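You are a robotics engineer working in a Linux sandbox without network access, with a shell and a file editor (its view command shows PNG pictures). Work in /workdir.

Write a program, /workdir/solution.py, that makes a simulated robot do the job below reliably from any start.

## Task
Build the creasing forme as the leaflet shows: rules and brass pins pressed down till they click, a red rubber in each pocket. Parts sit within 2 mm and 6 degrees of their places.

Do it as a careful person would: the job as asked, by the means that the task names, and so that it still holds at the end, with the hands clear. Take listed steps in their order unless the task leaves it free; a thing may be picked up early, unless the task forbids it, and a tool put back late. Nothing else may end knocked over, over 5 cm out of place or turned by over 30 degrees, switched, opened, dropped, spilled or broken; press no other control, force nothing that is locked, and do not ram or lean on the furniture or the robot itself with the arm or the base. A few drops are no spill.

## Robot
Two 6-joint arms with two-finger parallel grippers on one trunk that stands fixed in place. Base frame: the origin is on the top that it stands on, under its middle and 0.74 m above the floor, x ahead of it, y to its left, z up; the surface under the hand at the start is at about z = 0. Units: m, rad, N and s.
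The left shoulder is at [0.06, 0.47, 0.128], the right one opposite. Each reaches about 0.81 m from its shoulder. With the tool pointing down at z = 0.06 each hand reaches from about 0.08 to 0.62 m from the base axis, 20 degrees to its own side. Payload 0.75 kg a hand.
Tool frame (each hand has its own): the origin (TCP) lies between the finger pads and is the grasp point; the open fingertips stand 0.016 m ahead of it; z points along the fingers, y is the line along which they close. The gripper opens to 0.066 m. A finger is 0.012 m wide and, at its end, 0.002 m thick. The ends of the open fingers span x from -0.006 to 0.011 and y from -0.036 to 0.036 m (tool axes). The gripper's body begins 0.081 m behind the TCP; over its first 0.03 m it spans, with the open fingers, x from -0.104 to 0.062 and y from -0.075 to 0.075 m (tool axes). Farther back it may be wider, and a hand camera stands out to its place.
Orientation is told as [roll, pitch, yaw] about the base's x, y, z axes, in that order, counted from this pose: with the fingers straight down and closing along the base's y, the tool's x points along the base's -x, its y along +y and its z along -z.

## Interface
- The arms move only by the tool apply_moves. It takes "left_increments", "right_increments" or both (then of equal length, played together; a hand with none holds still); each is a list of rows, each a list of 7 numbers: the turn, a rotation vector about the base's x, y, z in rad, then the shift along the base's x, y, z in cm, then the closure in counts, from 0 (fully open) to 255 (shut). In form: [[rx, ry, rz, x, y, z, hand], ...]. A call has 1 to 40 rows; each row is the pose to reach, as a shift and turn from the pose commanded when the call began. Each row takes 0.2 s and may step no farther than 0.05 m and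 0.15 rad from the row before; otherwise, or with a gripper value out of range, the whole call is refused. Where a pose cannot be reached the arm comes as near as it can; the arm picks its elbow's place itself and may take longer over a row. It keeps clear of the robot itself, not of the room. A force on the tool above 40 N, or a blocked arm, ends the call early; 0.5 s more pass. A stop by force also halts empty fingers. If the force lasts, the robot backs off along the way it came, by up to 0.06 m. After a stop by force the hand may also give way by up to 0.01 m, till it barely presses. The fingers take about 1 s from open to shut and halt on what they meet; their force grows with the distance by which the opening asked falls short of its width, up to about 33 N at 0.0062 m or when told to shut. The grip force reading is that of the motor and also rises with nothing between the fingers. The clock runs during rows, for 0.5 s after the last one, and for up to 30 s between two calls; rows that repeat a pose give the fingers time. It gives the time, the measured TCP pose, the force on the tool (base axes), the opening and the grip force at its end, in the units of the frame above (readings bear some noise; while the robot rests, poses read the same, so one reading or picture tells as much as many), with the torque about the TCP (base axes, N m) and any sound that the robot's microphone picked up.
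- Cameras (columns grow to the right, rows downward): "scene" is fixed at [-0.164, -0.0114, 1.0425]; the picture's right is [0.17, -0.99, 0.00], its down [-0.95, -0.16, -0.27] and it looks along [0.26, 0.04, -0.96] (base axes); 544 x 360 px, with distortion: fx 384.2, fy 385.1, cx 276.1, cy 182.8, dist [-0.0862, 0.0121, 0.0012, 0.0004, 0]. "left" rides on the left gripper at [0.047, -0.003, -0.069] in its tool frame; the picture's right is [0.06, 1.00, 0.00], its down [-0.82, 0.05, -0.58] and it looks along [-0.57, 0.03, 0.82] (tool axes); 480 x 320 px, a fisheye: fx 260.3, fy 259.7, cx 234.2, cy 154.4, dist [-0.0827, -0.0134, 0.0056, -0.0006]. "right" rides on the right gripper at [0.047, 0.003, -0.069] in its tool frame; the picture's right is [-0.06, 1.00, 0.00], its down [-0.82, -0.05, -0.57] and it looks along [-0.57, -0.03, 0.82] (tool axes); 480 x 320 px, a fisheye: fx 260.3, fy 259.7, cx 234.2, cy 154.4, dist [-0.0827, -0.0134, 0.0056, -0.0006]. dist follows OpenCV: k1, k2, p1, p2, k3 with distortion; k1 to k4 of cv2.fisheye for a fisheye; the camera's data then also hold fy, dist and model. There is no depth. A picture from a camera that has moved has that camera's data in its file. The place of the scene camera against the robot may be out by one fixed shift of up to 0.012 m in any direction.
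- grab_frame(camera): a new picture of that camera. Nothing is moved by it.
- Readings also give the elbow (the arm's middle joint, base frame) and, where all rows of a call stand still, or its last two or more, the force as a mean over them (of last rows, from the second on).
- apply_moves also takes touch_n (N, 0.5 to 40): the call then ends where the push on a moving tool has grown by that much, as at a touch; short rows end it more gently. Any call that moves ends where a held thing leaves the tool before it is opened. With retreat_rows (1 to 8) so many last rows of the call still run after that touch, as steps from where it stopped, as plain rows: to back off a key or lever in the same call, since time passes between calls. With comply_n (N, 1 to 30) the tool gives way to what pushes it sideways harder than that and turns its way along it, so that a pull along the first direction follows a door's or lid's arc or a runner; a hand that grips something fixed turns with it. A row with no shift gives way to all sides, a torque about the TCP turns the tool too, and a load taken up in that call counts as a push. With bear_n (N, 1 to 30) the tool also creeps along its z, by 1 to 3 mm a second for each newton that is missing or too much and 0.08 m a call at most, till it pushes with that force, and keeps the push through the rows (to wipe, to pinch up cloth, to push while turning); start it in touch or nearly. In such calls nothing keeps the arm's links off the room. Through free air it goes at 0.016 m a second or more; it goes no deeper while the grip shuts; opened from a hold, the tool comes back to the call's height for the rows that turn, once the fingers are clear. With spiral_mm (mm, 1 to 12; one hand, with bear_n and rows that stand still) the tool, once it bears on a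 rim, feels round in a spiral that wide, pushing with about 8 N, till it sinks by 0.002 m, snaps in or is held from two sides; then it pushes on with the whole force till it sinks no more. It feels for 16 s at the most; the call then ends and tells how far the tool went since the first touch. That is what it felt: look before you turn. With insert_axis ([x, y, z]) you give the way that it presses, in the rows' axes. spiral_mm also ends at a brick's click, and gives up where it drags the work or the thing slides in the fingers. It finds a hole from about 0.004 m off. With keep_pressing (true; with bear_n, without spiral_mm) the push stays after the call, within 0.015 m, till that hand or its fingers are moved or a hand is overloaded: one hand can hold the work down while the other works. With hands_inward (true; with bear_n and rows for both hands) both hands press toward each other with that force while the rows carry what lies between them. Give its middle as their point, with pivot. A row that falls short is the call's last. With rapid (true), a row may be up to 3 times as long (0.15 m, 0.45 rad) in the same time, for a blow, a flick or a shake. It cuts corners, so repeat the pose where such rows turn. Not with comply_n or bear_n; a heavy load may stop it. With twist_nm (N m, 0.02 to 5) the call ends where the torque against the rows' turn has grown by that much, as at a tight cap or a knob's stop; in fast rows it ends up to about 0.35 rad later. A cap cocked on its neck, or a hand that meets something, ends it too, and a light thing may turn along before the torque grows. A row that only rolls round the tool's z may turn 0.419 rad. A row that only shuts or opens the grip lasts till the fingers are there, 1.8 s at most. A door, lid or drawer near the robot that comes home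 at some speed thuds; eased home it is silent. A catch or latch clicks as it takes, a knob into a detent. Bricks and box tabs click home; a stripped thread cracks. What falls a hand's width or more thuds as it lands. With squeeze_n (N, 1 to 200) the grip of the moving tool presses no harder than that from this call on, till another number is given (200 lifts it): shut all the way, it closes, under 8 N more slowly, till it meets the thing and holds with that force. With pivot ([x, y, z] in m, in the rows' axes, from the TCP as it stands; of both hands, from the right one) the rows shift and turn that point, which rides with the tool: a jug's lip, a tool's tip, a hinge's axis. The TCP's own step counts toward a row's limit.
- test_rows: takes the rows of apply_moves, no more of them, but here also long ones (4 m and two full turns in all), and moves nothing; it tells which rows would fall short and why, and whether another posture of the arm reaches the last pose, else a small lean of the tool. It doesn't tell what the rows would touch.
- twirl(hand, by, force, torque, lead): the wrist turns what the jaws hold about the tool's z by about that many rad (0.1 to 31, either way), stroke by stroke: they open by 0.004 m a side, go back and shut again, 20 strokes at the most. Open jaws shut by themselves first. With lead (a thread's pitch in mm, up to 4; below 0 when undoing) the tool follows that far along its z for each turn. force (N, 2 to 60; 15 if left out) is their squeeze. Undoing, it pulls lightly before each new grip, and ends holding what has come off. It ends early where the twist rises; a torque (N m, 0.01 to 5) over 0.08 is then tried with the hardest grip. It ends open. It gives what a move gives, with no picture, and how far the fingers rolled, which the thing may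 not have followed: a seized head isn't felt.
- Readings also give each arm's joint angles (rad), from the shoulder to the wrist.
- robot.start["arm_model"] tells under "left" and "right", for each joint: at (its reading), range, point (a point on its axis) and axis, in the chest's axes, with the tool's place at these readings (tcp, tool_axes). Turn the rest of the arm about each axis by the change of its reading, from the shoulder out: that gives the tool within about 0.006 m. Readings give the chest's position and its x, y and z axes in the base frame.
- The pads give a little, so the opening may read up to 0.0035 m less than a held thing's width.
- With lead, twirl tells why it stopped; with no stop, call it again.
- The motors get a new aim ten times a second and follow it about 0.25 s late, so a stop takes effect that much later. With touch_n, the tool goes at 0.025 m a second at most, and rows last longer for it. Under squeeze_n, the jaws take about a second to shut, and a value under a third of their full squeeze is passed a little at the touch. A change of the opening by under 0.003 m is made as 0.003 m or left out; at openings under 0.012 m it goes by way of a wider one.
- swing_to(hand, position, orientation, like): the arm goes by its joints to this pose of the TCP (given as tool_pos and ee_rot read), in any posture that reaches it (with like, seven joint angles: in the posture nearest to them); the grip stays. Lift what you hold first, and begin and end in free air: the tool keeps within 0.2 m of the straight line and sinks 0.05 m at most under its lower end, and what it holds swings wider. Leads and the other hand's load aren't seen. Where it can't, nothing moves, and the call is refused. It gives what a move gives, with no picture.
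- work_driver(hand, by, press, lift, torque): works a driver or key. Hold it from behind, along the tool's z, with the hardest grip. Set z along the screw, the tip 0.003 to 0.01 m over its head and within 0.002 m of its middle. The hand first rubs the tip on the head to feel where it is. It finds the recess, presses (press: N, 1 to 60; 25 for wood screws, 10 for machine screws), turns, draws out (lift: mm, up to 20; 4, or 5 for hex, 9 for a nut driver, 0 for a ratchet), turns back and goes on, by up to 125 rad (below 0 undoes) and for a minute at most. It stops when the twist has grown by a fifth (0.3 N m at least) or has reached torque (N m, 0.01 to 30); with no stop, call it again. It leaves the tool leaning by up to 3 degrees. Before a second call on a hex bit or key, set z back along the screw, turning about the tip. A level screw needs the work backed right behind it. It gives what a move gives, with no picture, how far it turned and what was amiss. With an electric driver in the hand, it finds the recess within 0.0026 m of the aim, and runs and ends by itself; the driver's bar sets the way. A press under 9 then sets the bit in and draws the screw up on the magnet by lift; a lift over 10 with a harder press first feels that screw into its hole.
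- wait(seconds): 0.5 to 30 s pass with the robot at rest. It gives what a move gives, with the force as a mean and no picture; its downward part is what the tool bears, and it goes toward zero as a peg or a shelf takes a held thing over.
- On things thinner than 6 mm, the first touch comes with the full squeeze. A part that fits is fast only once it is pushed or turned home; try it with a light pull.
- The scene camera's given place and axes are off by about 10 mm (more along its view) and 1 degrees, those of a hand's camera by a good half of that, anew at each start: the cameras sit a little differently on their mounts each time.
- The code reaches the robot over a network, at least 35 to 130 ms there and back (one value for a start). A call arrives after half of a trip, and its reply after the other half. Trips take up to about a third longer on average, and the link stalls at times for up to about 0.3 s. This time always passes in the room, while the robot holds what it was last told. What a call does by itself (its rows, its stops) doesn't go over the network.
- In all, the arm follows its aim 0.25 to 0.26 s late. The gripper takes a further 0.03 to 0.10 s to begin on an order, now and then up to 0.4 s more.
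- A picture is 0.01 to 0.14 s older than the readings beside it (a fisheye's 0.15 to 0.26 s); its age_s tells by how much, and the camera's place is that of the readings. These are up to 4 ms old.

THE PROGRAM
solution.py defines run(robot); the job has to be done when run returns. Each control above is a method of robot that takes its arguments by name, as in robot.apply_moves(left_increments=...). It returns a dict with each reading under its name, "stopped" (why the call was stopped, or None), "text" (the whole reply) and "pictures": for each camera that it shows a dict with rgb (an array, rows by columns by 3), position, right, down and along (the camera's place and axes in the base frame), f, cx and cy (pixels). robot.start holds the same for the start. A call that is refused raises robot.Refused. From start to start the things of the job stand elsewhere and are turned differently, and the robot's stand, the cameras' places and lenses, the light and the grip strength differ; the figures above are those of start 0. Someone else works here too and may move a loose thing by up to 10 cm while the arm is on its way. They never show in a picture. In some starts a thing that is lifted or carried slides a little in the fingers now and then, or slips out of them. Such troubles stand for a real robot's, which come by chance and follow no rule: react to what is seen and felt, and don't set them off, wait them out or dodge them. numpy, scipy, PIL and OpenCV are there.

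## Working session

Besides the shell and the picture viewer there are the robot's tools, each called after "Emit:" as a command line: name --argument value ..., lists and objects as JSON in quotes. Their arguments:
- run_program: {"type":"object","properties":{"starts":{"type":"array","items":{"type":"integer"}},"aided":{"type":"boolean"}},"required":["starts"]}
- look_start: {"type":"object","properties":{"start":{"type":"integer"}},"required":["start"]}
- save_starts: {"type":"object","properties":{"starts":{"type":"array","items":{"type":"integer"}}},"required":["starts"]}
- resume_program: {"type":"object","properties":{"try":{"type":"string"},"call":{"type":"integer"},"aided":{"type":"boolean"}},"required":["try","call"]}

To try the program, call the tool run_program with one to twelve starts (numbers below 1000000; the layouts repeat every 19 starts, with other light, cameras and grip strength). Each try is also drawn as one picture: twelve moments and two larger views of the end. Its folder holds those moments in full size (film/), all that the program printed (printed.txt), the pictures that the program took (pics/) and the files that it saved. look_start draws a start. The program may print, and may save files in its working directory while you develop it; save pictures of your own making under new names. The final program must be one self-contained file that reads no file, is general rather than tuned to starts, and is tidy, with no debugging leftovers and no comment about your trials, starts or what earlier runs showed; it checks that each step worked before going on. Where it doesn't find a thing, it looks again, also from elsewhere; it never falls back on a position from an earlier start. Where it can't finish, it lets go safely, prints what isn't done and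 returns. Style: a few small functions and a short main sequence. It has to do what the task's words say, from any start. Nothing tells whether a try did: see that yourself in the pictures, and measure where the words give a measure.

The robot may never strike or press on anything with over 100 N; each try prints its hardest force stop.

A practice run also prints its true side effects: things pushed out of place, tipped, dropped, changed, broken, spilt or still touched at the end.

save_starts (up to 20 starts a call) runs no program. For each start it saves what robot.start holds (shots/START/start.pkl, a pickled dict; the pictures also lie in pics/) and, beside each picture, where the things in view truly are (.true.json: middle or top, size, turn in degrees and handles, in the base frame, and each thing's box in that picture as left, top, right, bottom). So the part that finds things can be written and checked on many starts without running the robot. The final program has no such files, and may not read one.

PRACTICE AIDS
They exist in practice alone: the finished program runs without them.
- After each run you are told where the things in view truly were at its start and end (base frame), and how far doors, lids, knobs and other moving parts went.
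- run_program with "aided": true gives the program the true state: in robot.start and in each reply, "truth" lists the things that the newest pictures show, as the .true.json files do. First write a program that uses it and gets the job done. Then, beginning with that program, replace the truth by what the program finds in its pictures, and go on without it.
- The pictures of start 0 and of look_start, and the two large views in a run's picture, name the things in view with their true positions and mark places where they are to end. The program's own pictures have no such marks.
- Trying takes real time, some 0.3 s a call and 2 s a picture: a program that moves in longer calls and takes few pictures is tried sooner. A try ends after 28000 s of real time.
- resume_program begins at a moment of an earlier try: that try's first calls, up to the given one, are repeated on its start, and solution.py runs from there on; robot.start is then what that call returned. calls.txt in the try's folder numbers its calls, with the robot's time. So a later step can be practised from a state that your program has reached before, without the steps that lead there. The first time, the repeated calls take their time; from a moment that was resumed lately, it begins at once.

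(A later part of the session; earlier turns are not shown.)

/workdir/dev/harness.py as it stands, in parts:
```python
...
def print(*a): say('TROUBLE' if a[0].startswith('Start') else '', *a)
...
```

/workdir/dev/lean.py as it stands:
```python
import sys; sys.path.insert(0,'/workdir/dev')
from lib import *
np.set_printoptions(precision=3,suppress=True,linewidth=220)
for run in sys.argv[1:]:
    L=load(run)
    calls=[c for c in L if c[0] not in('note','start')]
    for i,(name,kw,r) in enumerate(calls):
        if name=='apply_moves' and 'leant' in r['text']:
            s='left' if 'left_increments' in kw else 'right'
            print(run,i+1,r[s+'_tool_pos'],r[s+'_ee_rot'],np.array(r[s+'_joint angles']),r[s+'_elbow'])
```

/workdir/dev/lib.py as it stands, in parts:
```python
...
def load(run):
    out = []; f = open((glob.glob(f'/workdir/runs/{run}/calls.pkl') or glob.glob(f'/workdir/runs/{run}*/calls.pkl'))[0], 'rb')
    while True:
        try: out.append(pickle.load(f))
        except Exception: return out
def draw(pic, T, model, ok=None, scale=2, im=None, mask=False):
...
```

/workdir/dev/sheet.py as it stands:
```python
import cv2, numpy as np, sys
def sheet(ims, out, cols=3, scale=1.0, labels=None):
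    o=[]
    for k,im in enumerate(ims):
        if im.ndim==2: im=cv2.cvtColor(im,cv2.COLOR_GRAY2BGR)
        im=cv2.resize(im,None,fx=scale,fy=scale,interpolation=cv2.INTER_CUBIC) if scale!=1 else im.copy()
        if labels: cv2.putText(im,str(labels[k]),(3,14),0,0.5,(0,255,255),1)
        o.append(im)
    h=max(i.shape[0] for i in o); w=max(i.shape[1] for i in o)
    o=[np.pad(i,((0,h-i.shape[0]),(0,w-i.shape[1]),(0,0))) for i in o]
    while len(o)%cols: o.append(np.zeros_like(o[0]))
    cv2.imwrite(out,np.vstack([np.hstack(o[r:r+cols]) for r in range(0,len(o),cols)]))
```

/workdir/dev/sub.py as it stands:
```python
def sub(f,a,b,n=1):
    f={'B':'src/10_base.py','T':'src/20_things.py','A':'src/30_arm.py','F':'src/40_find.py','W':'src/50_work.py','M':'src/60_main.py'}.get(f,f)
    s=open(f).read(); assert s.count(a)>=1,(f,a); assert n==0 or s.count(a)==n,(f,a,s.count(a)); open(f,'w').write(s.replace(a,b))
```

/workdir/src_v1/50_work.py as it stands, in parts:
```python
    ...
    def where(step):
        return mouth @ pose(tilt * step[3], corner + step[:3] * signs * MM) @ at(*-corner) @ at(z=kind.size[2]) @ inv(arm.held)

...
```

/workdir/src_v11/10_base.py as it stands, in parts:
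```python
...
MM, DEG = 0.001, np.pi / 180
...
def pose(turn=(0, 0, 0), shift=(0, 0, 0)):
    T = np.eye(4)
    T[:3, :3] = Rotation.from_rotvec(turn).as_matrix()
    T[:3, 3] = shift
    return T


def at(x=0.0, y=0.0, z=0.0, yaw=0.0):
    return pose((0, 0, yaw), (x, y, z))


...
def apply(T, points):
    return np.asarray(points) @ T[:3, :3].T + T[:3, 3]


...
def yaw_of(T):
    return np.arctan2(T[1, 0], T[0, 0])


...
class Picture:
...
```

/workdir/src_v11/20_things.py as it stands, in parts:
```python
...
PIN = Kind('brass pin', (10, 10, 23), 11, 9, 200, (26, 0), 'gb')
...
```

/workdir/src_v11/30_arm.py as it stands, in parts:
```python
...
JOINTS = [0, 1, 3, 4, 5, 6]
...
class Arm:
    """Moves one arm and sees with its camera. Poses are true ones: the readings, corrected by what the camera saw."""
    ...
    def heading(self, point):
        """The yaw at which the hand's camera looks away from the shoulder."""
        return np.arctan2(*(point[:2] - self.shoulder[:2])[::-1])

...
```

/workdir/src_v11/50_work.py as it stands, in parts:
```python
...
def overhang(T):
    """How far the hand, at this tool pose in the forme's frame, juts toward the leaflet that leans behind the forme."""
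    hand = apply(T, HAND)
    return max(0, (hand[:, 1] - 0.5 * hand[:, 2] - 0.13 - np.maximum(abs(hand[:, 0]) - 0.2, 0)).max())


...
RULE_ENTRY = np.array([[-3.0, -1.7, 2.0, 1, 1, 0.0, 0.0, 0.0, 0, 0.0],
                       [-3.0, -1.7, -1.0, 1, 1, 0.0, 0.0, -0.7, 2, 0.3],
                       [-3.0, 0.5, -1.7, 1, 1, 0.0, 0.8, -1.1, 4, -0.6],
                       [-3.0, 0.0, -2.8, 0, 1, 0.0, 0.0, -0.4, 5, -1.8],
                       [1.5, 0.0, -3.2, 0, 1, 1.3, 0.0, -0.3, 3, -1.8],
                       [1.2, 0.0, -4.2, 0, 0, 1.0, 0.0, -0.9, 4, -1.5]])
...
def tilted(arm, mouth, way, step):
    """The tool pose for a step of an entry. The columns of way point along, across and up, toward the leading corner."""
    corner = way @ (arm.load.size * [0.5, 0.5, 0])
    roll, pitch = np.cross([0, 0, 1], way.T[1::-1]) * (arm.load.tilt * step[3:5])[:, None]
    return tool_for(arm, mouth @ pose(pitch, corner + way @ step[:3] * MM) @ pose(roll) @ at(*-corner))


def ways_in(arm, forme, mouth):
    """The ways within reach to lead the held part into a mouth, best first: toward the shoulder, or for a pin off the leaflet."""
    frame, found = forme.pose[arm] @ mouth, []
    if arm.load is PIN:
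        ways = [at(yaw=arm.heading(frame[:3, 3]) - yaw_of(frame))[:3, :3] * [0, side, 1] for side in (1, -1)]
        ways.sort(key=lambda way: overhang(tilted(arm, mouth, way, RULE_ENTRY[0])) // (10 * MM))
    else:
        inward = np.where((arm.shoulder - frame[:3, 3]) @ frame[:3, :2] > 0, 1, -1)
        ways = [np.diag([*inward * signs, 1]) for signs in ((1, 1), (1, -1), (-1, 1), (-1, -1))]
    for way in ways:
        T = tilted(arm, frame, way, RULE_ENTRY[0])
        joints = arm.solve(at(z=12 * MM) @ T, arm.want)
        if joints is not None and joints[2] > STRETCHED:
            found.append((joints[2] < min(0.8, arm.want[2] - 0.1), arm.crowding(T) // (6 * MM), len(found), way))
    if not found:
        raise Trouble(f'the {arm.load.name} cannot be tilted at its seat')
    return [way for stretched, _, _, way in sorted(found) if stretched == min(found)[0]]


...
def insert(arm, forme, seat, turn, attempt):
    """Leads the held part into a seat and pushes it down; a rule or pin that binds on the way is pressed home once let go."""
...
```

```bash
cd /workdir && cat > dev/pway.py <<'E'
import re,sys,glob,collections
by=collections.defaultdict(collections.Counter); rg=collections.Counter()
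for pat in sys.argv[1:]:
  for f in sorted(glob.glob(f'runs/{pat}_start*/out.txt')):
    kind=None; key=None; last=None; tamps=0; hold=None; skip=False
    for l in open(f):
        m=re.match(r"(long rule|medium rule|short rule|rubber|brass pin) \[\('(\w+)', ([\d.]+), (-?\d+), array\(\[(.*)\]\)",l)
        if m: kind=m[1]; tamps=0; last=None; lean=m[4]
        if kind!='brass pin': continue
        if 'ENTER' in l: skip='firm 0' not in l
        m=re.match(r"  enter (\d) \d \[ *-?0\. +(-?[\d.]+) *\] q2 ([\d.]+)",l)
        if m and not skip: key=(round(abs(float(m[2])),1), 'far' if float(m[3])<0.95 else 'near'); by[key]['n']+=1; last=key
        m=re.match(r"  failed .*(go down|sink|slid)",l)
        if m and key: by[key][m[1]]+=1; key=None
        if l.startswith('  placed') and key: by[key]['ok']+=1; key=None; last=None
        if l.startswith('  tamp'): tamps+=1
        m=re.match(r"  hold ([\d.]+) (\S+) (\S+)",l)
        if m:
            hold=(float(m[1]),float(m[3]))
            if last and float(m[3]): by[last]['swung']+=1
            last=None
        m=re.match(r"  closed brass pin.*opening ([\d.]+)",l)
        if m and tamps:
            ok=float(m[1])>0.004
            rg[('swung' if hold[1] else 'straight', 'lowscore' if hold[0]<0.5 else '', ok)]+=1
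            if not ok: print(f,hold,lean)
for k in sorted(by): print(k,dict(by[k]))
print(rg)
E
python3 dev/pway.py 046 047 048; python3 dev/pway.py 040 041 042 043 044 045 | tail -9; cat dev/lib.py dev/harness.py | head -120
```

```text
runs/048_start1156/out.txt (0.271, -12.0) 20
runs/048_start1164/out.txt (0.53, 0.0) 35
(0.2, 'far') {'n': 8, 'go down': 2, 'swung': 6, 'slid': 4, 'ok': 2}
(0.8, 'near') {'n': 19, 'ok': 18, 'swung': 1}
(1.0, 'far') {'n': 12, 'ok': 8, 'sink': 3, 'slid': 1}
(1.0, 'near') {'n': 66, 'ok': 58, 'sink': 7, 'go down': 1}
Counter({('straight', '', True): 28, ('swung', '', True): 10, ('straight', 'lowscore', True): 1, ('swung', 'lowscore', False): 1, ('straight', '', False): 1})
runs/044_start953/out.txt (0.518, -10.5) 0
(0.2, 'near') {'n': 1, 'ok': 1}
(0.8, 'near') {'n': 5, 'ok': 5}
(1.0, 'far') {'n': 2, 'ok': 2}
(1.0, 'near') {'n': 57, 'ok': 34, 'go down': 13, 'swung': 8, 'slid': 1, 'sink': 9}
Counter({('straight', '', True): 21, ('swung', '', True): 7, ('straight', 'lowscore', True): 6, ('swung', '', False): 1, ('swung', 'lowscore', True): 1})
import glob, pickle, sys
for f in sorted(glob.glob('/workdir/src/*.py')): exec(compile(open(f).read(), f, 'exec'))
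from sheet import sheet
np.set_printoptions(precision=2, suppress=True, linewidth=200)
def show(v): return np.r_[np.degrees(v[:3]), np.array(v[3:]) * 1000]
def load(run):
    out = []; f = open((glob.glob(f'/workdir/runs/{run}/calls.pkl') or glob.glob(f'/workdir/runs/{run}*/calls.pkl'))[0], 'rb')
    while True:
        try: out.append(pickle.load(f))
        except Exception: return out
def draw(pic, T, model, ok=None, scale=2, im=None, mask=False):
    if im is None:
        im = pic.rgb[:, :, ::-1].copy()
        if mask: im[pic.free == 0] = im[pic.free == 0] // 2 + np.uint8([60, 0, 0])
        im = cv2.resize(im, None, fx=scale, fy=scale, interpolation=cv2.INTER_CUBIC)
    P = model[:, 0] if model.ndim == 3 else model
    for k, u in enumerate(pic.pixels(apply(T, P))):
        u = (u + .5) * scale - .5
        if abs(u).max() < 3000: cv2.circle(im, (int(u[0] * 16), int(u[1] * 16)), 14, (0, 255, 0) if ok is None or ok[k] else (0, 0, 255), -1, cv2.LINE_AA, 4)
    return im


import pickle as _pk, time as _tm
_print = print
_OUT = open('out.txt', 'w')
def say(*a):
    with np.printoptions(precision=2, suppress=True, linewidth=220): _print(*a, file=_OUT, flush=True)
def show(v): return np.r_[np.degrees(v[:3]), np.array(v[3:]) * 1000]
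class Spy:
    def __init__(s, robot):
        s._r = robot; s.start = robot.start; s.Refused = robot.Refused; s.f = open('calls.pkl', 'wb'); s.n = 0
        _pk.dump(('start', {}, robot.start), s.f)
    def __getattr__(s, name):
        def call(**kw):
            r = getattr(s._r, name)(**kw); s.n += 1; _pk.dump((name, kw, r), s.f); s.f.flush(); return r
        return call
def note(**kw):
    kw = {k: (dict(v._asdict()) if hasattr(v, '_asdict') else v) for k, v in kw.items()}
    _pk.dump(('note', kw, None), SPY[0].f); SPY[0].f.flush()
SPY = []
def spy(robot):
    SPY.append(Spy(robot)); return SPY[0]

def checkpoint(arms, boards, **more):
    st = dict(n=SPY[0].n + BASE[0], arms=[{k: v for k, v in a.__dict__.items() if k not in ('robot', 'reply', 'other', 'load')} | dict(load=a.load and a.load.name) for a in arms],
              boards=[dict(pose={a.side: T for a, T in b.pose.items()}, anchor={a.side: T for a, T in b.anchor.items()}, full=[s.full for s in b.seats], fast=[s.fast for s in b.seats]) for b in boards], more=more)
    note(what='checkpoint', state=st); say('checkpoint', st['n'])
BASE = [0]
def restore(robot):
    import base64
    st = _pk.loads(base64.b64decode(STATE)); BASE[0] = st['n']
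    arms = []
    for d in st['arms']:
        a = Arm.__new__(Arm); a.failed_at = []; a.turned = d['want']; a.__dict__.update(d); a.robot = robot; a.reply = {}; arms.append(a)
        a.load = {k.name: k for k in RULES + [PIN, RUBBER]}.get(d['load'])
    arms[0].other, arms[1].other = arms[1], arms[0]
    forme, racks = make_boards()
    for b, d in zip([forme] + racks, st['boards']):
        b.pose = {a: d['pose'][a.side] for a in arms if a.side in d['pose']}
        b.anchor = {a: d.get('anchor', d['pose'])[a.side] for a in arms if b.fixed}
        for s, f, g in zip(b.seats, d['full'], d.get('fast', d['full'])): s.full = f; s.fast = g and b.fixed
    return arms, forme, racks, st['more']
def truth_near(arm, p=None):
    T = [t for t in arm.reply.get('truth', []) if 'holder' not in t['name']]
    if not T: return ''
    p = arm.tool[:3, 3] - [0, 0, .02] if p is None else p
    t = min(T, key=lambda t: np.linalg.norm(t['centre'] - p))
    if np.linalg.norm(t['centre'] - p) > .03: return '-'
    return '%s %s y%d t%d %s dz%.1f' % (t['name'][:6], t['centre'], t['yaw'], t['tilt'], t['foot_top_z'], 1000 * (arm.tool[2, 3] - t['centre'][2]))
def brief(arm):
    t = ' | '.join(l for l in arm.reply['text'].split('\n') if not l.startswith(('left_', 'right_', 'chest', 'left joints', 'right joints', 'truth', 'clock', 'stops so far', 'head pan')))
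    if t: say('    *', arm.reply['clock'], t)
def truth_all(arm, kind):
    return [(t['centre'], t['yaw'], t['tilt'], t['foot_top_z']) for t in arm.reply.get('truth', []) if kind.name.split()[0] in t['name'] and 'holder' not in t['name']]
def final_truth(arms):
    T = arms[0].robot.grab_frame(camera='scene').get('truth', [])
    return ' '.join('%s:%d/%d' % (t['name'][:2], t['foot_top_z'][1] * 1000, t['tilt']) for t in T if 'holder' not in t['name'])
def truth_lost(arm, kind):
    arm.robot.wait(seconds=0.5)
    T = arm.robot.grab_frame(camera=arm.side).get('truth', [])
    return arm.tool[:3, 3], [(t['centre'], t['yaw'], t['tilt'], t['foot_top_z']) for t in T if kind.name.split()[0] in t['name'] and 'holder' not in t['name']]

def print(*a): say('TROUBLE' if a[0].startswith('Start') else '', *a)
def _init(self, m): Exception.__init__(self, m); say('  failed', m)
Trouble.__init__ = _init
_run = run
def run(robot):
    robot = spy(robot)
    if 'STATE' not in globals(): return _run(robot)
    arms, forme, racks = restore(robot)[:3]
    for kind in RULES + [RUBBER, PIN]:
        if not all(s.fast for s in forme.seats_for(kind)) and not fit_all(arms, forme, racks, kind): break
    clear_away(arms)
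    say('END', [s.kind.name for s in forme.seats if not s.fast], final_truth(arms))
```

```bash
cd /workdir && cat > /tmp/e2.py <<'E'
from sub import sub
sub('W','''    frame, found = forme.pose[arm] @ mouth, []
    if arm.load is PIN:
        ways = [at(yaw=arm.heading(frame[:3, 3]) - yaw_of(frame))[:3, :3] * [0, side, 1] for side in (1, -1)]
        ways.sort(key=lambda way: overhang(tilted(arm, mouth, way, RULE_ENTRY[0])) // (10 * MM))
    else:
        inward = np.where((arm.shoulder - frame[:3, 3]) @ frame[:3, :2] > 0, 1, -1)
        ways = [np.diag([*inward * signs, 1]) for signs in ((1, 1), (1, -1), (-1, 1), (-1, -1))]
''','''    frame, found = forme.pose[arm] @ mouth, []
    inward = np.where((arm.shoulder - frame[:3, 3]) @ frame[:3, :2] > 0, 1, -1)
    ways = [np.diag([*inward * signs, 1]) for signs in product((0,) if arm.load is PIN else (1, -1), (1, -1))]
    if arm.load is PIN:
        ways.sort(key=lambda way: overhang(tilted(arm, mouth, way, RULE_ENTRY[0])) // (10 * MM))
''')
E
grep -n "survey\|failed\|\* " runs/048_start1164/out.txt | grep -B3 -A3 "stopped" | cut -c1-160 | head -14; python3 dev/lean.py 048_start1145; grep -B6 "leant" runs/048_start1145/out.txt | cut -c1-120; grep -v "sight\|push \|stage\|tamp\|hold\|  off" runs/048_start1145/out.txt | grep -B22 -A3 "GAVE UP at .60" | cut -c1-130
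```

```text
1397:  failed no board is where one seemed to be
1398:    * 1796.3 left hand out of reach, approached as far as the arm can: row 4 (row 4: the arm would meet the robot's body; short by 0.023 m and 0.105 rad)
1399:  failed the arm fell short
1400:    * 1800.8 stopped in row 6 (left hand): the force on the tool passed its limit at 42 N (the readings are from after the stop); the commanded pose is now
1401:  failed stopped in row 6 (left hand): the force on the tool passed its limit at 42 N (the readings are from after the stop); the commanded pose is now the
1402:survey rack of long rules 71 0.17 0.70 [-8.08  1.21 85.75 48.52 65.8  65.76]
1403:    * 1805.5 stopped in row 9 (left hand): the force on the tool passed its limit at 48 N (the readings are from after the stop); the commanded pose is now
1404:  failed stopped in row 9 (left hand): the force on the tool passed its limit at 48 N (the readings are from after the stop); the commanded pose is now the
1405:survey rack of long rules 82 0.19 0.76 [ 13.25   0.91  -4.92  43.48 -30.88 -31.1 ]
1406:survey rack of long rules 31 0.07 0.60 [  1.7   -2.52 -10.11  57.45  15.62 -55.17]
1407:  failed no board is where one seemed to be
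048_start1145 42 [0.4162, 0.0695, 0.086] [0.124, 0.758, -3.065] [ 1.196  1.121  0.     0.368 -0.738  1.443 -1.957] [0.1689, -0.1949, 0.2052]
long rule [('right', 8.7, 35, array([60.,  0.]))] True 66.3
      sight rack of long rules 212 0.97 [-0.13  1.3   0.3  -1.74  1.49  0.56]
      sight rack of long rules 211 0.92 [-0.09  0.08 -0.12  0.67  0.41  0.6 ]
      sight rack of long rules 209 0.90 [ 0.22  0.36  0.07 -0.51  0.02 -0.52]
      sight rack of long rules 193 0.88 [ 0.05 -0.23 -0.02  0.12  0.18  0.52]
  closed long rule [ 0.12 -0.04  0.18 -0.43  0.47 -0.7 ] opening 0.0016
    * 88.4 the right forearm leant on something, up to 5 N
offsets [-0.01 -0.81  0.09 10.69 -1.99 -5.44] [403.46  22.83] 97.33569934820113 [1.85 1.19 0.59 3.74 0.55 6.1 ]
offsets [-0.12 -0.83  0.17 10.7  -2.02 -5.76] [403.44  22.67] 97.5673091912575 [1.68 1.13 0.66 3.27 2.12 6.32]
offsets [ 0.07 -1.35  1.05 10.61 -2.39 -2.8 ] [403.69  21.6 ] 94.77660127625965 [4.12 1.68 0.58 2.24 1.7  5.99]
survey forme 729 1.00 0.84 [ -0.87  -1.45  92.23 435.51 -12.52  16.22]
offsets [ 0.   -0.42  0.09  1.41  0.87  0.12] [424.95 -13.58] 92.20366714152254 [0.   0.03 0.   0.   0.   0.02]
fingers 160 0.898876404494382 [ 0.07  0.27 -0.17  1.53 -1.13 -1.98]
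offsets [ 0.   -0.21  0.05  1.32  0.42  0.11] [424.48 -13.73] 92.37189457836767 [0.01 0.03 0.   0.   0.   0.01]
offsets [-0.01  0.34 -0.7   1.4   0.55 -1.18] [423.66 -16.9 ] 91.19745343865112 [0.33 0.4  0.62 0.72 0.19 0.92]
offsets [-0.03  0.07 -0.3   1.51  0.49 -1.44] [422.11 -16.13] 90.98921270523833 [0.41 1.13 0.72 1.2  0.27 1.36]
offsets [ 0.02 -0.15  0.09  1.53  0.29 -1.56] [421.66 -15.86] 90.82867444002925 [0.51 1.19 0.79 1.63 0.93 1.44]
offsets [ 0.04 -0.38  0.46  1.64  0.15 -2.43] [420.14 -16.06] 89.93027896666607 [0.7  1.01 0.74 1.66 0.92 1.69]
checkpoint 26
survey rack of long rules 194 0.74 0.93 [   0.93    0.94   76.37  391.01 -297.63   21.35]
long rule [('right', 8.7, 35, array([60.,  0.]))] True 66.3
  closed long rule [ 0.12 -0.04  0.18 -0.43  0.47 -0.7 ] opening 0.0016
    * 88.4 the right forearm leant on something, up to 5 N
  failed a pose is out of reach
  failed a pose is out of reach
  failed a pose is out of reach
  failed a pose is out of reach
  failed a pose is out of reach
  failed a pose is out of reach
  GAVE UP at [60.  0.]
  enter 0 3 [1 1] q2 1.40 miss
  pushed 5.3 left 3.5  -
  placed 0  -
```

```bash
cd /workdir && head -9 runs/048_start1145/out.txt | cut -c1-150; ls shots | tr '\n' ' '; python3 - <<'E'
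import json,glob
for f in glob.glob('shots/5/**/*.true.json',recursive=True)[:3]:
    d=json.load(open(f)); d=d if isinstance(d,list) else d.get('things',d)
    print(f,set(t['name'] for t in d))
E
cat dev/sheet.py | head -20; ls dev
```

```text
checkpoint 0
survey forme 782 1.00 0.93 [-11.32   3.06  88.63 453.82 -44.26  -1.75]
offsets [-0.   -1.16 -1.14 10.43 -1.32 -0.23] [407.82  16.11] 92.35260856092486 [0.06 0.04 0.   0.   0.   0.  ]
fingers 168 0.9438202247191011 [ 0.49  0.38  0.06 -0.84  4.04 -2.64]
offsets [-0.   -0.78 -1.18 10.93 -2.   -0.3 ] [405.93  21.58] 92.48347174625079 [0.07 0.03 0.   0.   0.   0.01]
      sight forme 525 1.00 [ -1.49   0.56   0.36  -3.86  -4.12 -10.01]
offsets [ 0.05 -0.73  0.33 10.79 -2.32 -5.61] [402.21  24.26] 97.53650622908395 [1.3  0.93 0.57 3.   0.   7.91]
      sight forme 528 1.00 [-0.11 -0.13 -0.07 -0.63  0.91  2.14]
offsets [-0.01 -0.81  0.09 10.69 -1.99 -5.44] [403.46  22.83] 97.33569934820113 [1.85 1.19 0.59 3.74 0.55 6.1 ]
0 1 10 100 1000 11 12 13 14 15 16 17 18 19 2 22 24 3 31 32 33 36 4 43 5 6 62 7 8 81 9 shots/5/pics/000_scene.true.json {'long creasing rule', 'ejection rubber', 'short creasing rule', 'medium creasing rule'}
shots/5/pics/000_right.true.json {'long creasing rule', 'ejection rubber', 'short creasing rule', 'medium creasing rule'}
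shots/5/pics/000_left.true.json {'long creasing rule', 'ejection rubber', 'short creasing rule', 'medium creasing rule'}
import cv2, numpy as np, sys
def sheet(ims, out, cols=3, scale=1.0, labels=None):
    o=[]
    for k,im in enumerate(ims):
        if im.ndim==2: im=cv2.cvtColor(im,cv2.COLOR_GRAY2BGR)
        im=cv2.resize(im,None,fx=scale,fy=scale,interpolation=cv2.INTER_CUBIC) if scale!=1 else im.copy()
        if labels: cv2.putText(im,str(labels[k]),(3,14),0,0.5,(0,255,255),1)
        o.append(im)
    h=max(i.shape[0] for i in o); w=max(i.shape[1] for i in o)
    o=[np.pad(i,((0,h-i.shape[0]),(0,w-i.shape[1]),(0,0))) for i in o]
    while len(o)%cols: o.append(np.zeros_like(o[0]))
    cv2.imwrite(out,np.vstack([np.hstack(o[r:r+cols]) for r in range(0,len(o),cols)]))
X0.pkl
an2.py
an3.py
an4.py
an5.py
ba1.py
ba2.py
ba3.py
calls.py
cam.py
coarse.pkl
coarse.py
devi.py
drop.py
drop2.py
e10.py
e11.py
e12.py
e13.py
e14.py
e15.py
e16.py
e17.py
e18.py
e3.py
e4.py
e5.py
e6.py
e7.py
e8.py
e9.py
ent.py
f_T.pkl
final.sh
fing.py
fing2.py
fing3.py
fitv.py
fr1.py
fr2.py
fr3.py
fs.py
fs2.py
glare.py
harness.py
ho.py
holdp.py
holds.py
holdt.py
holdv.py
kin.py
lean.py
lib.py
lo.py
ly.py
main1.py
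mk.sh
names.py
o.sh
pab.py
pinab.py
pine.py
pine2.py
pinm.py
pins.py
pinv.py
prof.py
pst.py
pstat.py
pway.py
rb.py
rb2.py
rub404.pkl
seq.py
sheet.py
slip.py
st.py
state.py
stg.py
strip.py
sub.py
sum.sh
surv.py
surv2.py
surv3.py
sw.py
sw2.py
t1.py
t2.py
t3.py
t4.py
t5.py
t6.py
t7.py
t8.py
track.py
xlib.py
xlib2.py
zoom.py
```

```bash
cd /workdir && cat > dev/fore.py <<'E'
import sys; sys.path.insert(0,'/workdir/dev')
from lib import *
class R: pass
def chain(arm,q):
    T=np.eye(4); pts=[]
    for axis,point,a in zip(arm.axes,arm.points,q-arm.home):
        turn=Rotation.from_rotvec(axis*a).as_matrix()
        pts.append(apply(T,point)); T[:3,3]+=T[:3,:3]@(point-turn@point); T[:3,:3]=T[:3,:3]@turn
    return np.array(pts)
rows=[]
for run in sys.argv[1:]:
    L=load(run); r0=R(); r0.start=L[0][2]; arms={s:Arm(r0,s) for s in('left','right')}
    calls=[c for c in L if c[0] not in('note','start')]
    for i,(name,kw,r) in enumerate(calls):
        if name=='apply_moves':
            s='left' if 'left_increments' in kw else 'right'
            P=chain(arms[s],np.array(r[s+'_joint angles'])[JOINTS]); e,w=P[2],P[4]
            line=np.linspace(e,w,30)
            d=np.hypot(line[:,0]-.2,line[:,2]-.17)+np.maximum(abs(line[:,1]+.01)-.19,0); k=d.argmin()
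            rows.append((d[k],run,i+1,s,'leant' in r['text'],line[k]*1000,k,w*1000))
rows.sort(key=lambda r:r[0]); print(P)
seen=set()
for r in rows:
    key=(r[1],r[2]//25,r[4])
    if key in seen: continue
    seen.add(key)
    if len(seen)<22 or r[4]: print('%.0f'%(r[0]*1000),*r[1:])
E
python3 dev/fore.py 047_start974 047_start993 048_start1145 048_start1164 046_start955
```

```text
[[0.06 0.47 0.08]
 [0.06 0.47 0.13]
 [0.02 0.47 0.43]
 [0.22 0.47 0.44]
 [0.32 0.47 0.44]
 [0.32 0.47 0.33]]
27 048_start1145 48 right False [ 200.07 -115.62  197.27] 8 [280.    86.34 201.28]
28 048_start1145 53 right False [ 197.98 -125.95  198.24] 7 [282.72  85.12 206.08]
37 047_start993 1410 right False [221.16 -15.6  199.82] 20 [251.38  69.68 177.92]
37 047_start974 1162 right True [223.98  -9.08 198.32] 21 [250.82  66.35 177.37]
38 047_start974 1311 right False [221.64 -14.22 200.92] 20 [251.99  71.33 180.24]
38 046_start955 989 right False [221.7  -15.56 201.18] 20 [252.07  69.8  179.81]
38 047_start993 1223 right False [223.31  -6.57 200.27] 21 [250.04  69.34 181.04]
38 046_start955 962 right False [221.49 -16.15 201.7 ] 20 [251.84  69.14 180.06]
38 047_start993 1225 right False [223.97  -7.65 200.12] 21 [250.81  68.1  180.41]
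39 046_start955 933 right False [221.35 -15.09 202.59] 20 [251.69  70.44 181.86]
40 047_start974 1160 right False [224.93  -9.32 201.75] 21 [252.    66.26 181.68]
41 048_start1145 42 right True [ 190.9  -136.85  210.01] 6 [277.72  83.82 229.36]
46 046_start955 923 right False [222.48 -13.36 209.64] 20 [253.15  72.83 192.47]
49 046_start955 921 right True [220.93 -23.38 214.62] 19 [255.47  72.48 196.87]
63 048_start1164 240 right False [230.6  -75.79 225.34] 15 [286.97  54.4  196.15]
64 048_start1145 90 right False [245.61 -38.85 214.98] 23 [268.33  13.88 191.4 ]
75 047_start974 1326 right False [ 231.3  -144.75  237.91] 9 [325.4   33.84 192.57]
76 048_start1145 1578 right False [ 234.4  -137.78  237.8 ] 10 [323.16  31.17 190.81]
76 048_start1145 1573 right False [ 234.42 -137.74  238.  ] 10 [323.23  31.29 191.4 ]
76 048_start1164 1416 right False [ 231.56 -145.56  239.53] 9 [326.06  32.99 194.79]
77 046_start955 1003 right False [ 232.76 -145.21  239.13] 9 [327.84  33.58 196.9 ]
```

View /workdir/runs/048_start1145/film.png

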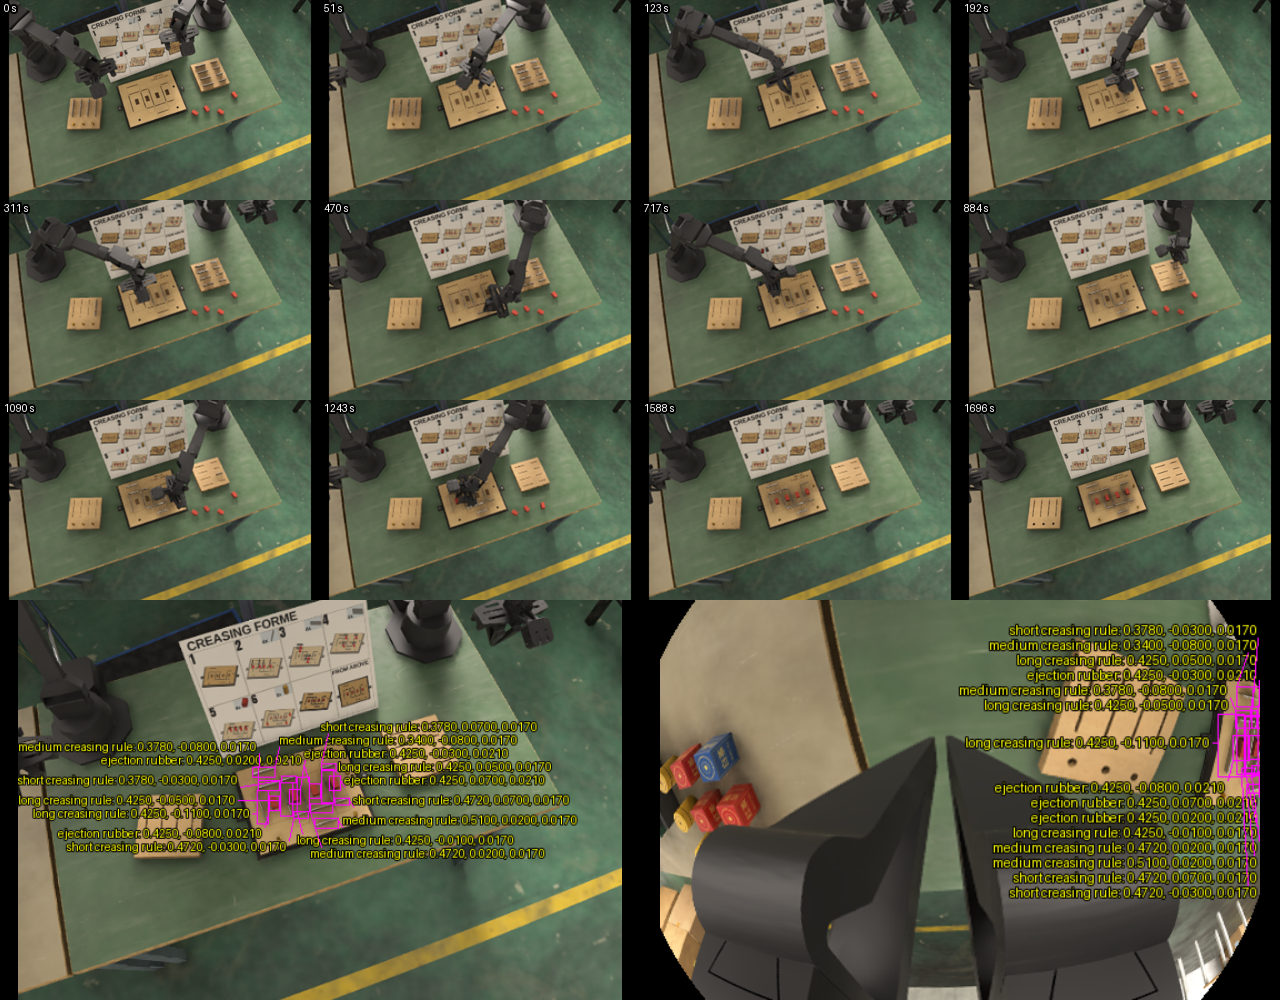

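```bash
cd /workdir && PYTHONPATH=dev python3 /tmp/e2.py && cat > dev/qstat.py <<'E'
import re,sys,glob,collections
by=collections.defaultdict(collections.Counter)
for pat in sys.argv[1:]:
  for f in sorted(glob.glob(f'runs/{pat}_start*/out.txt')):
    key=None; kind=None
    for l in open(f):
        m=re.match(r"(long rule|medium rule|short rule|rubber|brass pin) \[\('(\w+)', ([\d.]+), (-?\d+), array\(\[(.*)\]\)",l)
        if m: kind=m[1]; lean=m[4]
        m=re.match(r"  enter (\d) \d \[(.*)\] q2 ([\d.]+)",l)
        if m and 'rule' in kind:
            key=[('q2',min(int(float(m[3])*10)/10,1.3) if float(m[3])<1.3 else 1.3 if float(m[3])<1.9 else 1.9),('lean',lean),('att',m[1])]
            for k in key: by[k]['n']+=1
        if l.startswith('  failed'): key=None
        if l.startswith('  placed') and key:
            for k in key: by[k]['ok']+=1
            key=None
for k in sorted(by): print(k,by[k]['ok'],'/',by[k]['n'],end='; ')
E
python3 dev/qstat.py 04[0-8]; for s in 047_start974 047_start993 048_start1164 048_start1145; do echo; echo $s; grep "^long rule\|^medium rule\|^short rule\|  enter" runs/$s/out.txt | sed -E "s/^(.).*\('(.).*', ([0-9.]+), ([0-9]+), array\(\[(.*)\]\).*\] (.).*/| \1 \2\4 c\3 @\5 \6/; s/  enter . . .* q2 ([0-9.]+).*/\1/; s/\. +/,/g" | tr '\n' ' ' | cut -c1-900; done
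```

```text
047_start974
| l r28 c4.4 @0., 0,F 1.34 | l l20 c4.8 @60.,  0,T 1.51 | l r28 c4.2 @0., 0,T 1.36 | l r10 c2.3 @-40.,   0,T 1.31 | l r0 c0.2 @-100.,    0,T 1.44 | m l35 c6.0 @ 30., -85,T 1.26 1.27 | m l28 c4.7 @-70.,  47,T 1.31 1.25 | m l28 c4.0 @ 30., -47,T 1.36 | m l28 c3.7 @-70.,  85,T 1.40 | s l0 c0.0 @80., 47,F 1.53 | s r35 c3.9 @-20., -47,T 1.42 | s l20 c2.5 @-20.,  47,T 1.43 1.43 | s l10 c2.4 @ 80., -47,T 1.33 | s l0 c0.0 @80., 47,T 1.52 1.52 1.19 1.38 1.42 1.54 0.85 1.16 0.80 1.10 

047_start993
| l r28 c4.4 @0., 0,F 1.35 | l l20 c4.8 @60.,  0,T 1.50 | l r28 c4.2 @0., 0,T 1.35 | l r10 c2.2 @-40.,   0,T 1.31 | l r0 c0.2 @-100.,    0,T 1.42 1.41 | m l35 c6.1 @ 30., -85,T 1.25 | m l28 c4.6 @-70.,  47,T 1.26 | m l28 c4.0 @ 30., -47,T 1.35 | m l28 c3.7 @-70.,  85,T 1.39 | s l0 c0.0 @80., 47,F 1.53 | s r35 c4.0 @-20., -47,T 1.42 1.41 | s l20 c2.5 @-20.,  47,T 1.42 | s l10 c2.4 @ 80., -47,T 1.33 | s l0 c0.0 @80., 47,T 1.52 1.22 1.37 1.44 1.63 0.83 1.16 1.19 0.81 1.11 

048_start1164
| l r28 c4.4 @0., 0,F 1.36 | l l20 c4.8 @60.,  0,T 1.51 | l r28 c4.2 @0., 0,T 1.36 1.34 0.81 | l r10 c2.6 @-40.,   0,T 1.31 | l r0 c0.2 @-100.,    0,T 1.41 | m l35 c6.1 @ 30., -85,T 1.26 | m l35 c7.3 @ 30., -85,T 1.25 | m l28 c4.8 @-70.,  47,T 1.27 | m l28 c4.1 @ 30., -47,T 1.34 1.34 | m l28 c3.7 @-70.,  85,T 1.39 | s l0 c0.0 @80., 47,F 1.52 | s r35 c4.0 @-20., -47,T 1.40 1.39 | s l20 c2.5 @-20.,  47,T 1.44 | s l10 c2.4 @ 80., -47,T 1.35 | s l0 c0.0 @80., 47,T 1.54 1.25 1.27 1.08 1.36 1.46 1.67 0.80 0.80 1.17 0.82 0.88 0.78 0.81 

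048_start1145
| l r35 c8.7 @60.,  0,T 1.40 | l l20 c4.8 @60.,  0,T 1.51 | l r28 c4.2 @0., 0,T 1.34 | l r10 c2.6 @-40.,   0,T 1.32 1.30 1.17 | l r0 c0.2 @-100.,    0,T 1.41 | m l35 c6.0 @ 30., -85,T 1.26 | m l28 c4.6 @-70.,  47,T 1.31 1.31 0.97 1.31 0.90 1.30 1.38 | m r0 c0.1 @-70.,  47,T 1.46 | m l28 c3.9 @ 30., -47,T 1.35 | m l28 c3.7 @-70.,  85,T 1.40 | s l0 c0.0 @80., 47,F 1.53 | s r35 c4.0 @-20., -47,T 1.40 | s l20 c2.5 @-20.,  47,T 1.43 | s l10 c2.4 @ 80., -47,T 1.33 | s l0 c0.0 @80., 47,T 1.54 1.25 1.24 1.38 1.43 1.67 0.83 1.19 0.87 1.10 1.08 Traceback (most recent call last):
  File "/workdir/dev/qstat.py", line 10, in <module>
    if m and 'rule' in kind:
             ^^^^^^^^^^^^^^
TypeError: argument of type 'NoneType' is not iterable
```

```bash
cd /workdir && sed -i 's/if m and .rule. in kind/if m and kind and "rule" in kind/' dev/qstat.py && python3 dev/qstat.py 04[0-8]; cat > dev/hv.py <<'E'
import sys; sys.path.insert(0,'/workdir/dev')
from lib import *
ims=[]
for spec in sys.argv[1:]:
    run,a,b=spec.split(':'); out=[]
    for n,k,r in load(run):
        if n=='grab_frame' and k['camera']!='scene': last=r['pictures'][k['camera']]
        if n=='note' and k['what']=='hold' and k['load']=='brass pin': out.append((last,k))
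    for data,k in out[int(a):int(b)]:
        pic=Picture(data); im=draw(pic,k['fit']['pose'],PIN.corners[::3],scale=4)
        ims.append(im[400:760,800:1120])
sheet(ims,'/tmp/hv.png',cols=5,scale=0.8)
E
python3 dev/hv.py 048_start1156:0:4 048_start1164:6:9
```

```text
('att', '0') 407 / 510; ('att', '1') 60 / 105; ('att', '2') 18 / 45; ('att', '3') 11 / 27; ('att', '4') 5 / 16; ('att', '5') 3 / 11; ('lean', '0') 331 / 429; ('lean', '10') 80 / 150; ('lean', '20') 52 / 79; ('lean', '28') 26 / 38; ('lean', '35') 15 / 18; ('q2', 0.8) 3 / 5; ('q2', 0.9) 3 / 9; ('q2', 1.0) 2 / 5; ('q2', 1.1) 6 / 15; ('q2', 1.2) 33 / 60; ('q2', 1.3) 350 / 500; ('q2', 1.9) 107 / 120; 
```

View /tmp/hv.png

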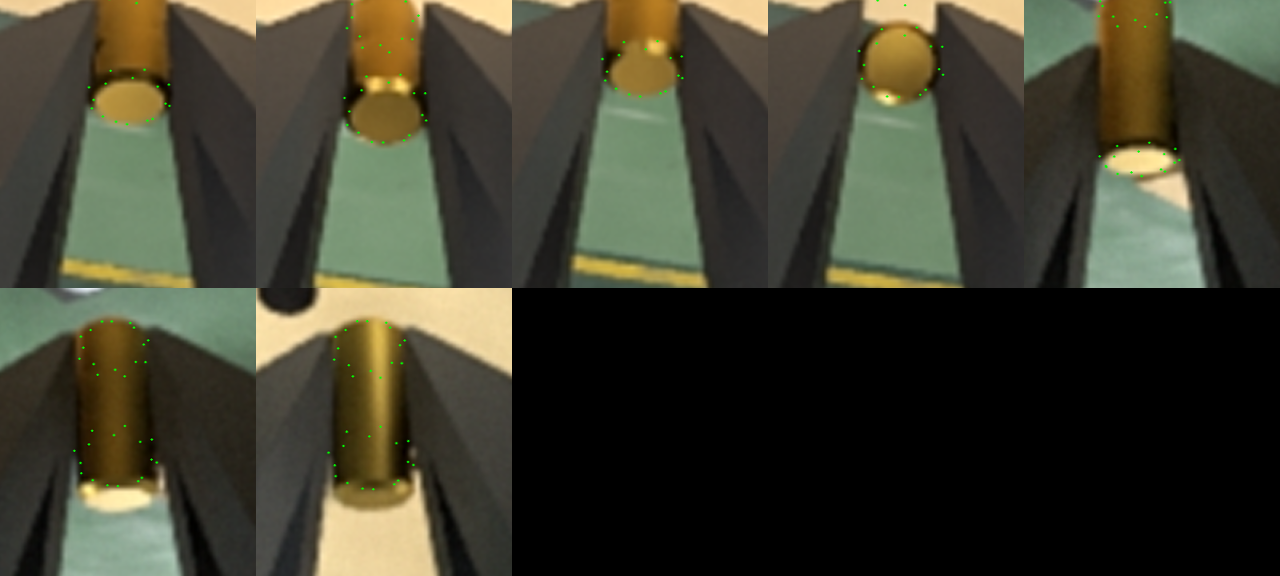

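```bash
cd /workdir && ls -t dev/*.py | head -12 | tr '\n' ' '; echo; cat dev/sw2.py | head -50; ls -d runs/*/calls.pkl | cut -d/ -f2 | cut -c1-3 | uniq -c; python3 - <<'E'
import sys; sys.path.insert(0,'/workdir/dev')
from lib import *
for n,k,r in load('046_start955'):
    if n=='grab_frame' and any('brass' in t['name'] for t in r.get('truth',[])): print([t for t in r['truth'] if 'brass' in t['name']][0]); break
E
```

```text
dev/hv.py dev/qstat.py dev/fore.py dev/pway.py dev/lean.py dev/pinab.py dev/pab.py dev/pstat.py dev/drop.py dev/prof.py dev/ly.py dev/st.py 
import sys; sys.path.insert(0,'/workdir/dev')
args=sys.argv[1:]; sys.argv=sys.argv[:1]
from sw import *
ims=[];lab=[]
for run in args:
    L=load(run); base=None
    for i,(n,k,r) in enumerate(L):
        if n=='note' and k['what']=='sight' and k['load'] in KINDS and k['board']=='forme':
            kind=KINDS[k['load']]; T=inv(k['camera'])@k['held']; F=inv(k['fit']['pose'])@T
            pic=Picture(list(L[i-1][2]['pictures'].values())[0]); far=1 if inv(T)[0,3]<0 else -1
            nxt=L[i+1]
            if nxt[0]=='note' and nxt[1]['what']=='hold':
                T=nxt[1]['fit']['pose']; base=end_seen(pic,T,kind,far)[0] if F[2,3]<.05 else None; shown=0; continue
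            if base is None or F[2,3]>.035 or np.isnan(base): continue
            e,c=end_seen(pic,T,kind,far); phi=np.nan_to_num((e-base)/rate(T,kind,far))
            tr=[t for t in L[i-1][2].get('truth',[]) if 'rule' in t['name'] and 'holder' not in t['name']]
            p=(k['pic']@T)[:3,3]; t=min(tr,key=lambda t:np.linalg.norm(t['centre']-p+[0,0,.0115]))
            tilt=lambda F: np.degrees(np.arccos(min(1,F[2,2])))
            if abs(tilt(F@pose((0,phi,0)))-t['tilt'])>3.5 and shown<1 and abs(base)<.003:
                shown+=1
                u=pic.pixels(apply(T,np.array([[s*kind.size[0]/2,0,0] for s in (-far,far)]+[[far*kind.size[0]/2+np.nan_to_num(e),0,0]])))
                c=int(u[:,0].mean()); im=cv2.resize(pic.rgb[:240,c-18:c+18,::-1],None,fx=3,fy=3,interpolation=cv2.INTER_CUBIC)
                for p,col in zip(u,[(0,255,0),(0,255,0),(0,0,255)]): cv2.line(im,(0 if col[1] else 88,int(p[1]*3+1)),(20 if col[1] else 108,int(p[1]*3+1)),col)
                ims.append(im); lab.append('%s%s %.0f/%.0f/%d'%(run[9:],kind.name[0],tilt(F),tilt(F@pose((0,phi,0))),t['tilt']))
print(len(ims)); sheet(ims[:16],'/workdir/v/a.png',len(ims[:16]),1,lab)
      1 040
      1 041
      4 045
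      4 046
     12 047
     12 048
```

```bash
cd /workdir && cat dev/pine2.py | head -60; python3 - <<'E'
import sys; sys.path.insert(0,'/workdir/dev')
from lib import *
import glob
for run in sorted(glob.glob('runs/04[5-8]*/calls.pkl')):
    run=run.split('/')[1]; n=t=0
    for nm,k,r in load(run):
        if nm=='grab_frame': last=r
        if nm=='note' and k['what']=='hold' and k['load']=='brass pin':
            n+=1; b=[x for x in last.get('truth',[]) if 'brass' in x['name']]; t+=bool(b)
            if b: ex=b[0]
    print(run[-4:],n,t,end='; ')
print(ex)
E
```

```text
import sys; sys.path.insert(0,'/workdir/dev')
import lib; from lib import *
P,R=pickle.load(open('/workdir/dev/pine.pkl','rb'))
kind=PIN
slides, swings = np.array(list(product(np.arange(-10, 10, 0.2), np.arange(-40, 41, 1.5)))).T
pads=at(z=FINGERTIP - 4 * MM)
D=[]
for p in P:
    pic=Picture(p['pic']); level=np.cross([0,1,0],p['held'][:3,2])
    S=np.tile(np.eye(4),(len(slides),1,1)); S[:,:3,:3]=Rotation.from_rotvec(np.c_[0*swings,swings*DEG,0*swings]).as_matrix(); S[:,:3,3]=level*slides[:,None]*MM
    S=inv(p['camera'])@pads@S@inv(pads)
    section=apply(p['held'],kind.corners)*[1,0,1]
    pixels=pic.pixels(np.einsum('kij,nj->kni',S[:,:3,:3],section)+S[:,None,:3,3])
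    ends = np.take_along_axis(pixels, pixels[..., 1:].argsort(1)[:, [0, -1]], 1)
    top=pixels[:,kind.corners[:,2]==0]; rim=np.take_along_axis(top,top[...,1:].argsort(1)[:,:1],1)
    D.append((pic,np.concatenate([ends,rim],1)))
def ev(cap,w,w2,vi,vo,ps=40):
    out=[]
    for pic,ends in D:
        colour=np.moveaxis(np.log(cv2.blur(np.float32(pic.rgb),(3,1))+10),-1,0)
        inside, beyond = (np.array([pic.sample(c, ends + [[0, v], [0, -v],[0,v2]], np.nan) for c in colour]) for v,v2 in ((vi,2.5), (vo,-2.5)))
        ti,tb=(np.minimum(np.tanh((x[1]-x[2])/2),cap) for x in (inside,beyond))
        cd=np.minimum(np.linalg.norm(inside-beyond,axis=0),1.2)
        step=(np.nansum((ti-tb)[:,:2],1)+np.nansum(cd*[w,w,w2],1))*np.exp(-0.5 * ((slides / 8) ** 2 + (swings / ps) ** 2))
        k=step.argmax(); out.append((slides[k],swings[k]))
    return np.array(out)
ref=R[:,6]-np.median(R[:,6]-R[:,3]); ok=(abs(R[:,3])<8)
print('old',R[ok,3].mean(),R[ok,3].std(),R[ok,2].mean(),R[ok,2].std())
for a in [(1,0,0,2.3,-.7),(.35,0,0,1.5,-1.5),(.35,.15,0,1.5,-1.5),(.35,.15,.1,1.5,-1.5),(.35,.15,0,1.2,-1.2),(.45,.15,0,1.5,-1.5),(.35,.3,0,1.5,-1.5),(.35,.3,.2,1.5,-1.5),(.35,.15,0,1.5,-1.5,25)]:
    o=ev(*a); print(a,'swing %.1f+-%.1f slide %.2f+-%.2f'%(o[ok,1].mean(),o[ok,1].std(),o[ok,0].mean(),o[ok,0].std()),'off:',[(i,int(o[i,1]),int(ref[i])) for i in range(len(P)) if abs(o[i,1]-ref[i])>7])
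t953 33 0; t962 31 12; t963 38 0; t966 30 0; t953 30 0; t955 29 0; t963 35 0; t966 47 0; t969 3 0; t971 9 0; t972 6 5; t973 4 0; t974 6 0; t975 12 3; t976 3 0; t978 3 0; t980 4 0; t982 3 0; t987 3 0; t993 11 0; 1140 3 0; 1141 3 0; 1143 5 0; 1145 5 0; 1146 5 0; 1149 3 3; 1152 3 2; 1156 6 0; 1157 3 0; 1164 10 0; 1165 4 0; 1184 4 0; {'name': 'brass lay pin', 'centre': [0.25, -0.145, 0.051], 'size': [0.01, 0.01, 0.023], 'yaw': 120.0, 'tilt': 0, 'foot_top_z': [0.039, 0.062]}
```

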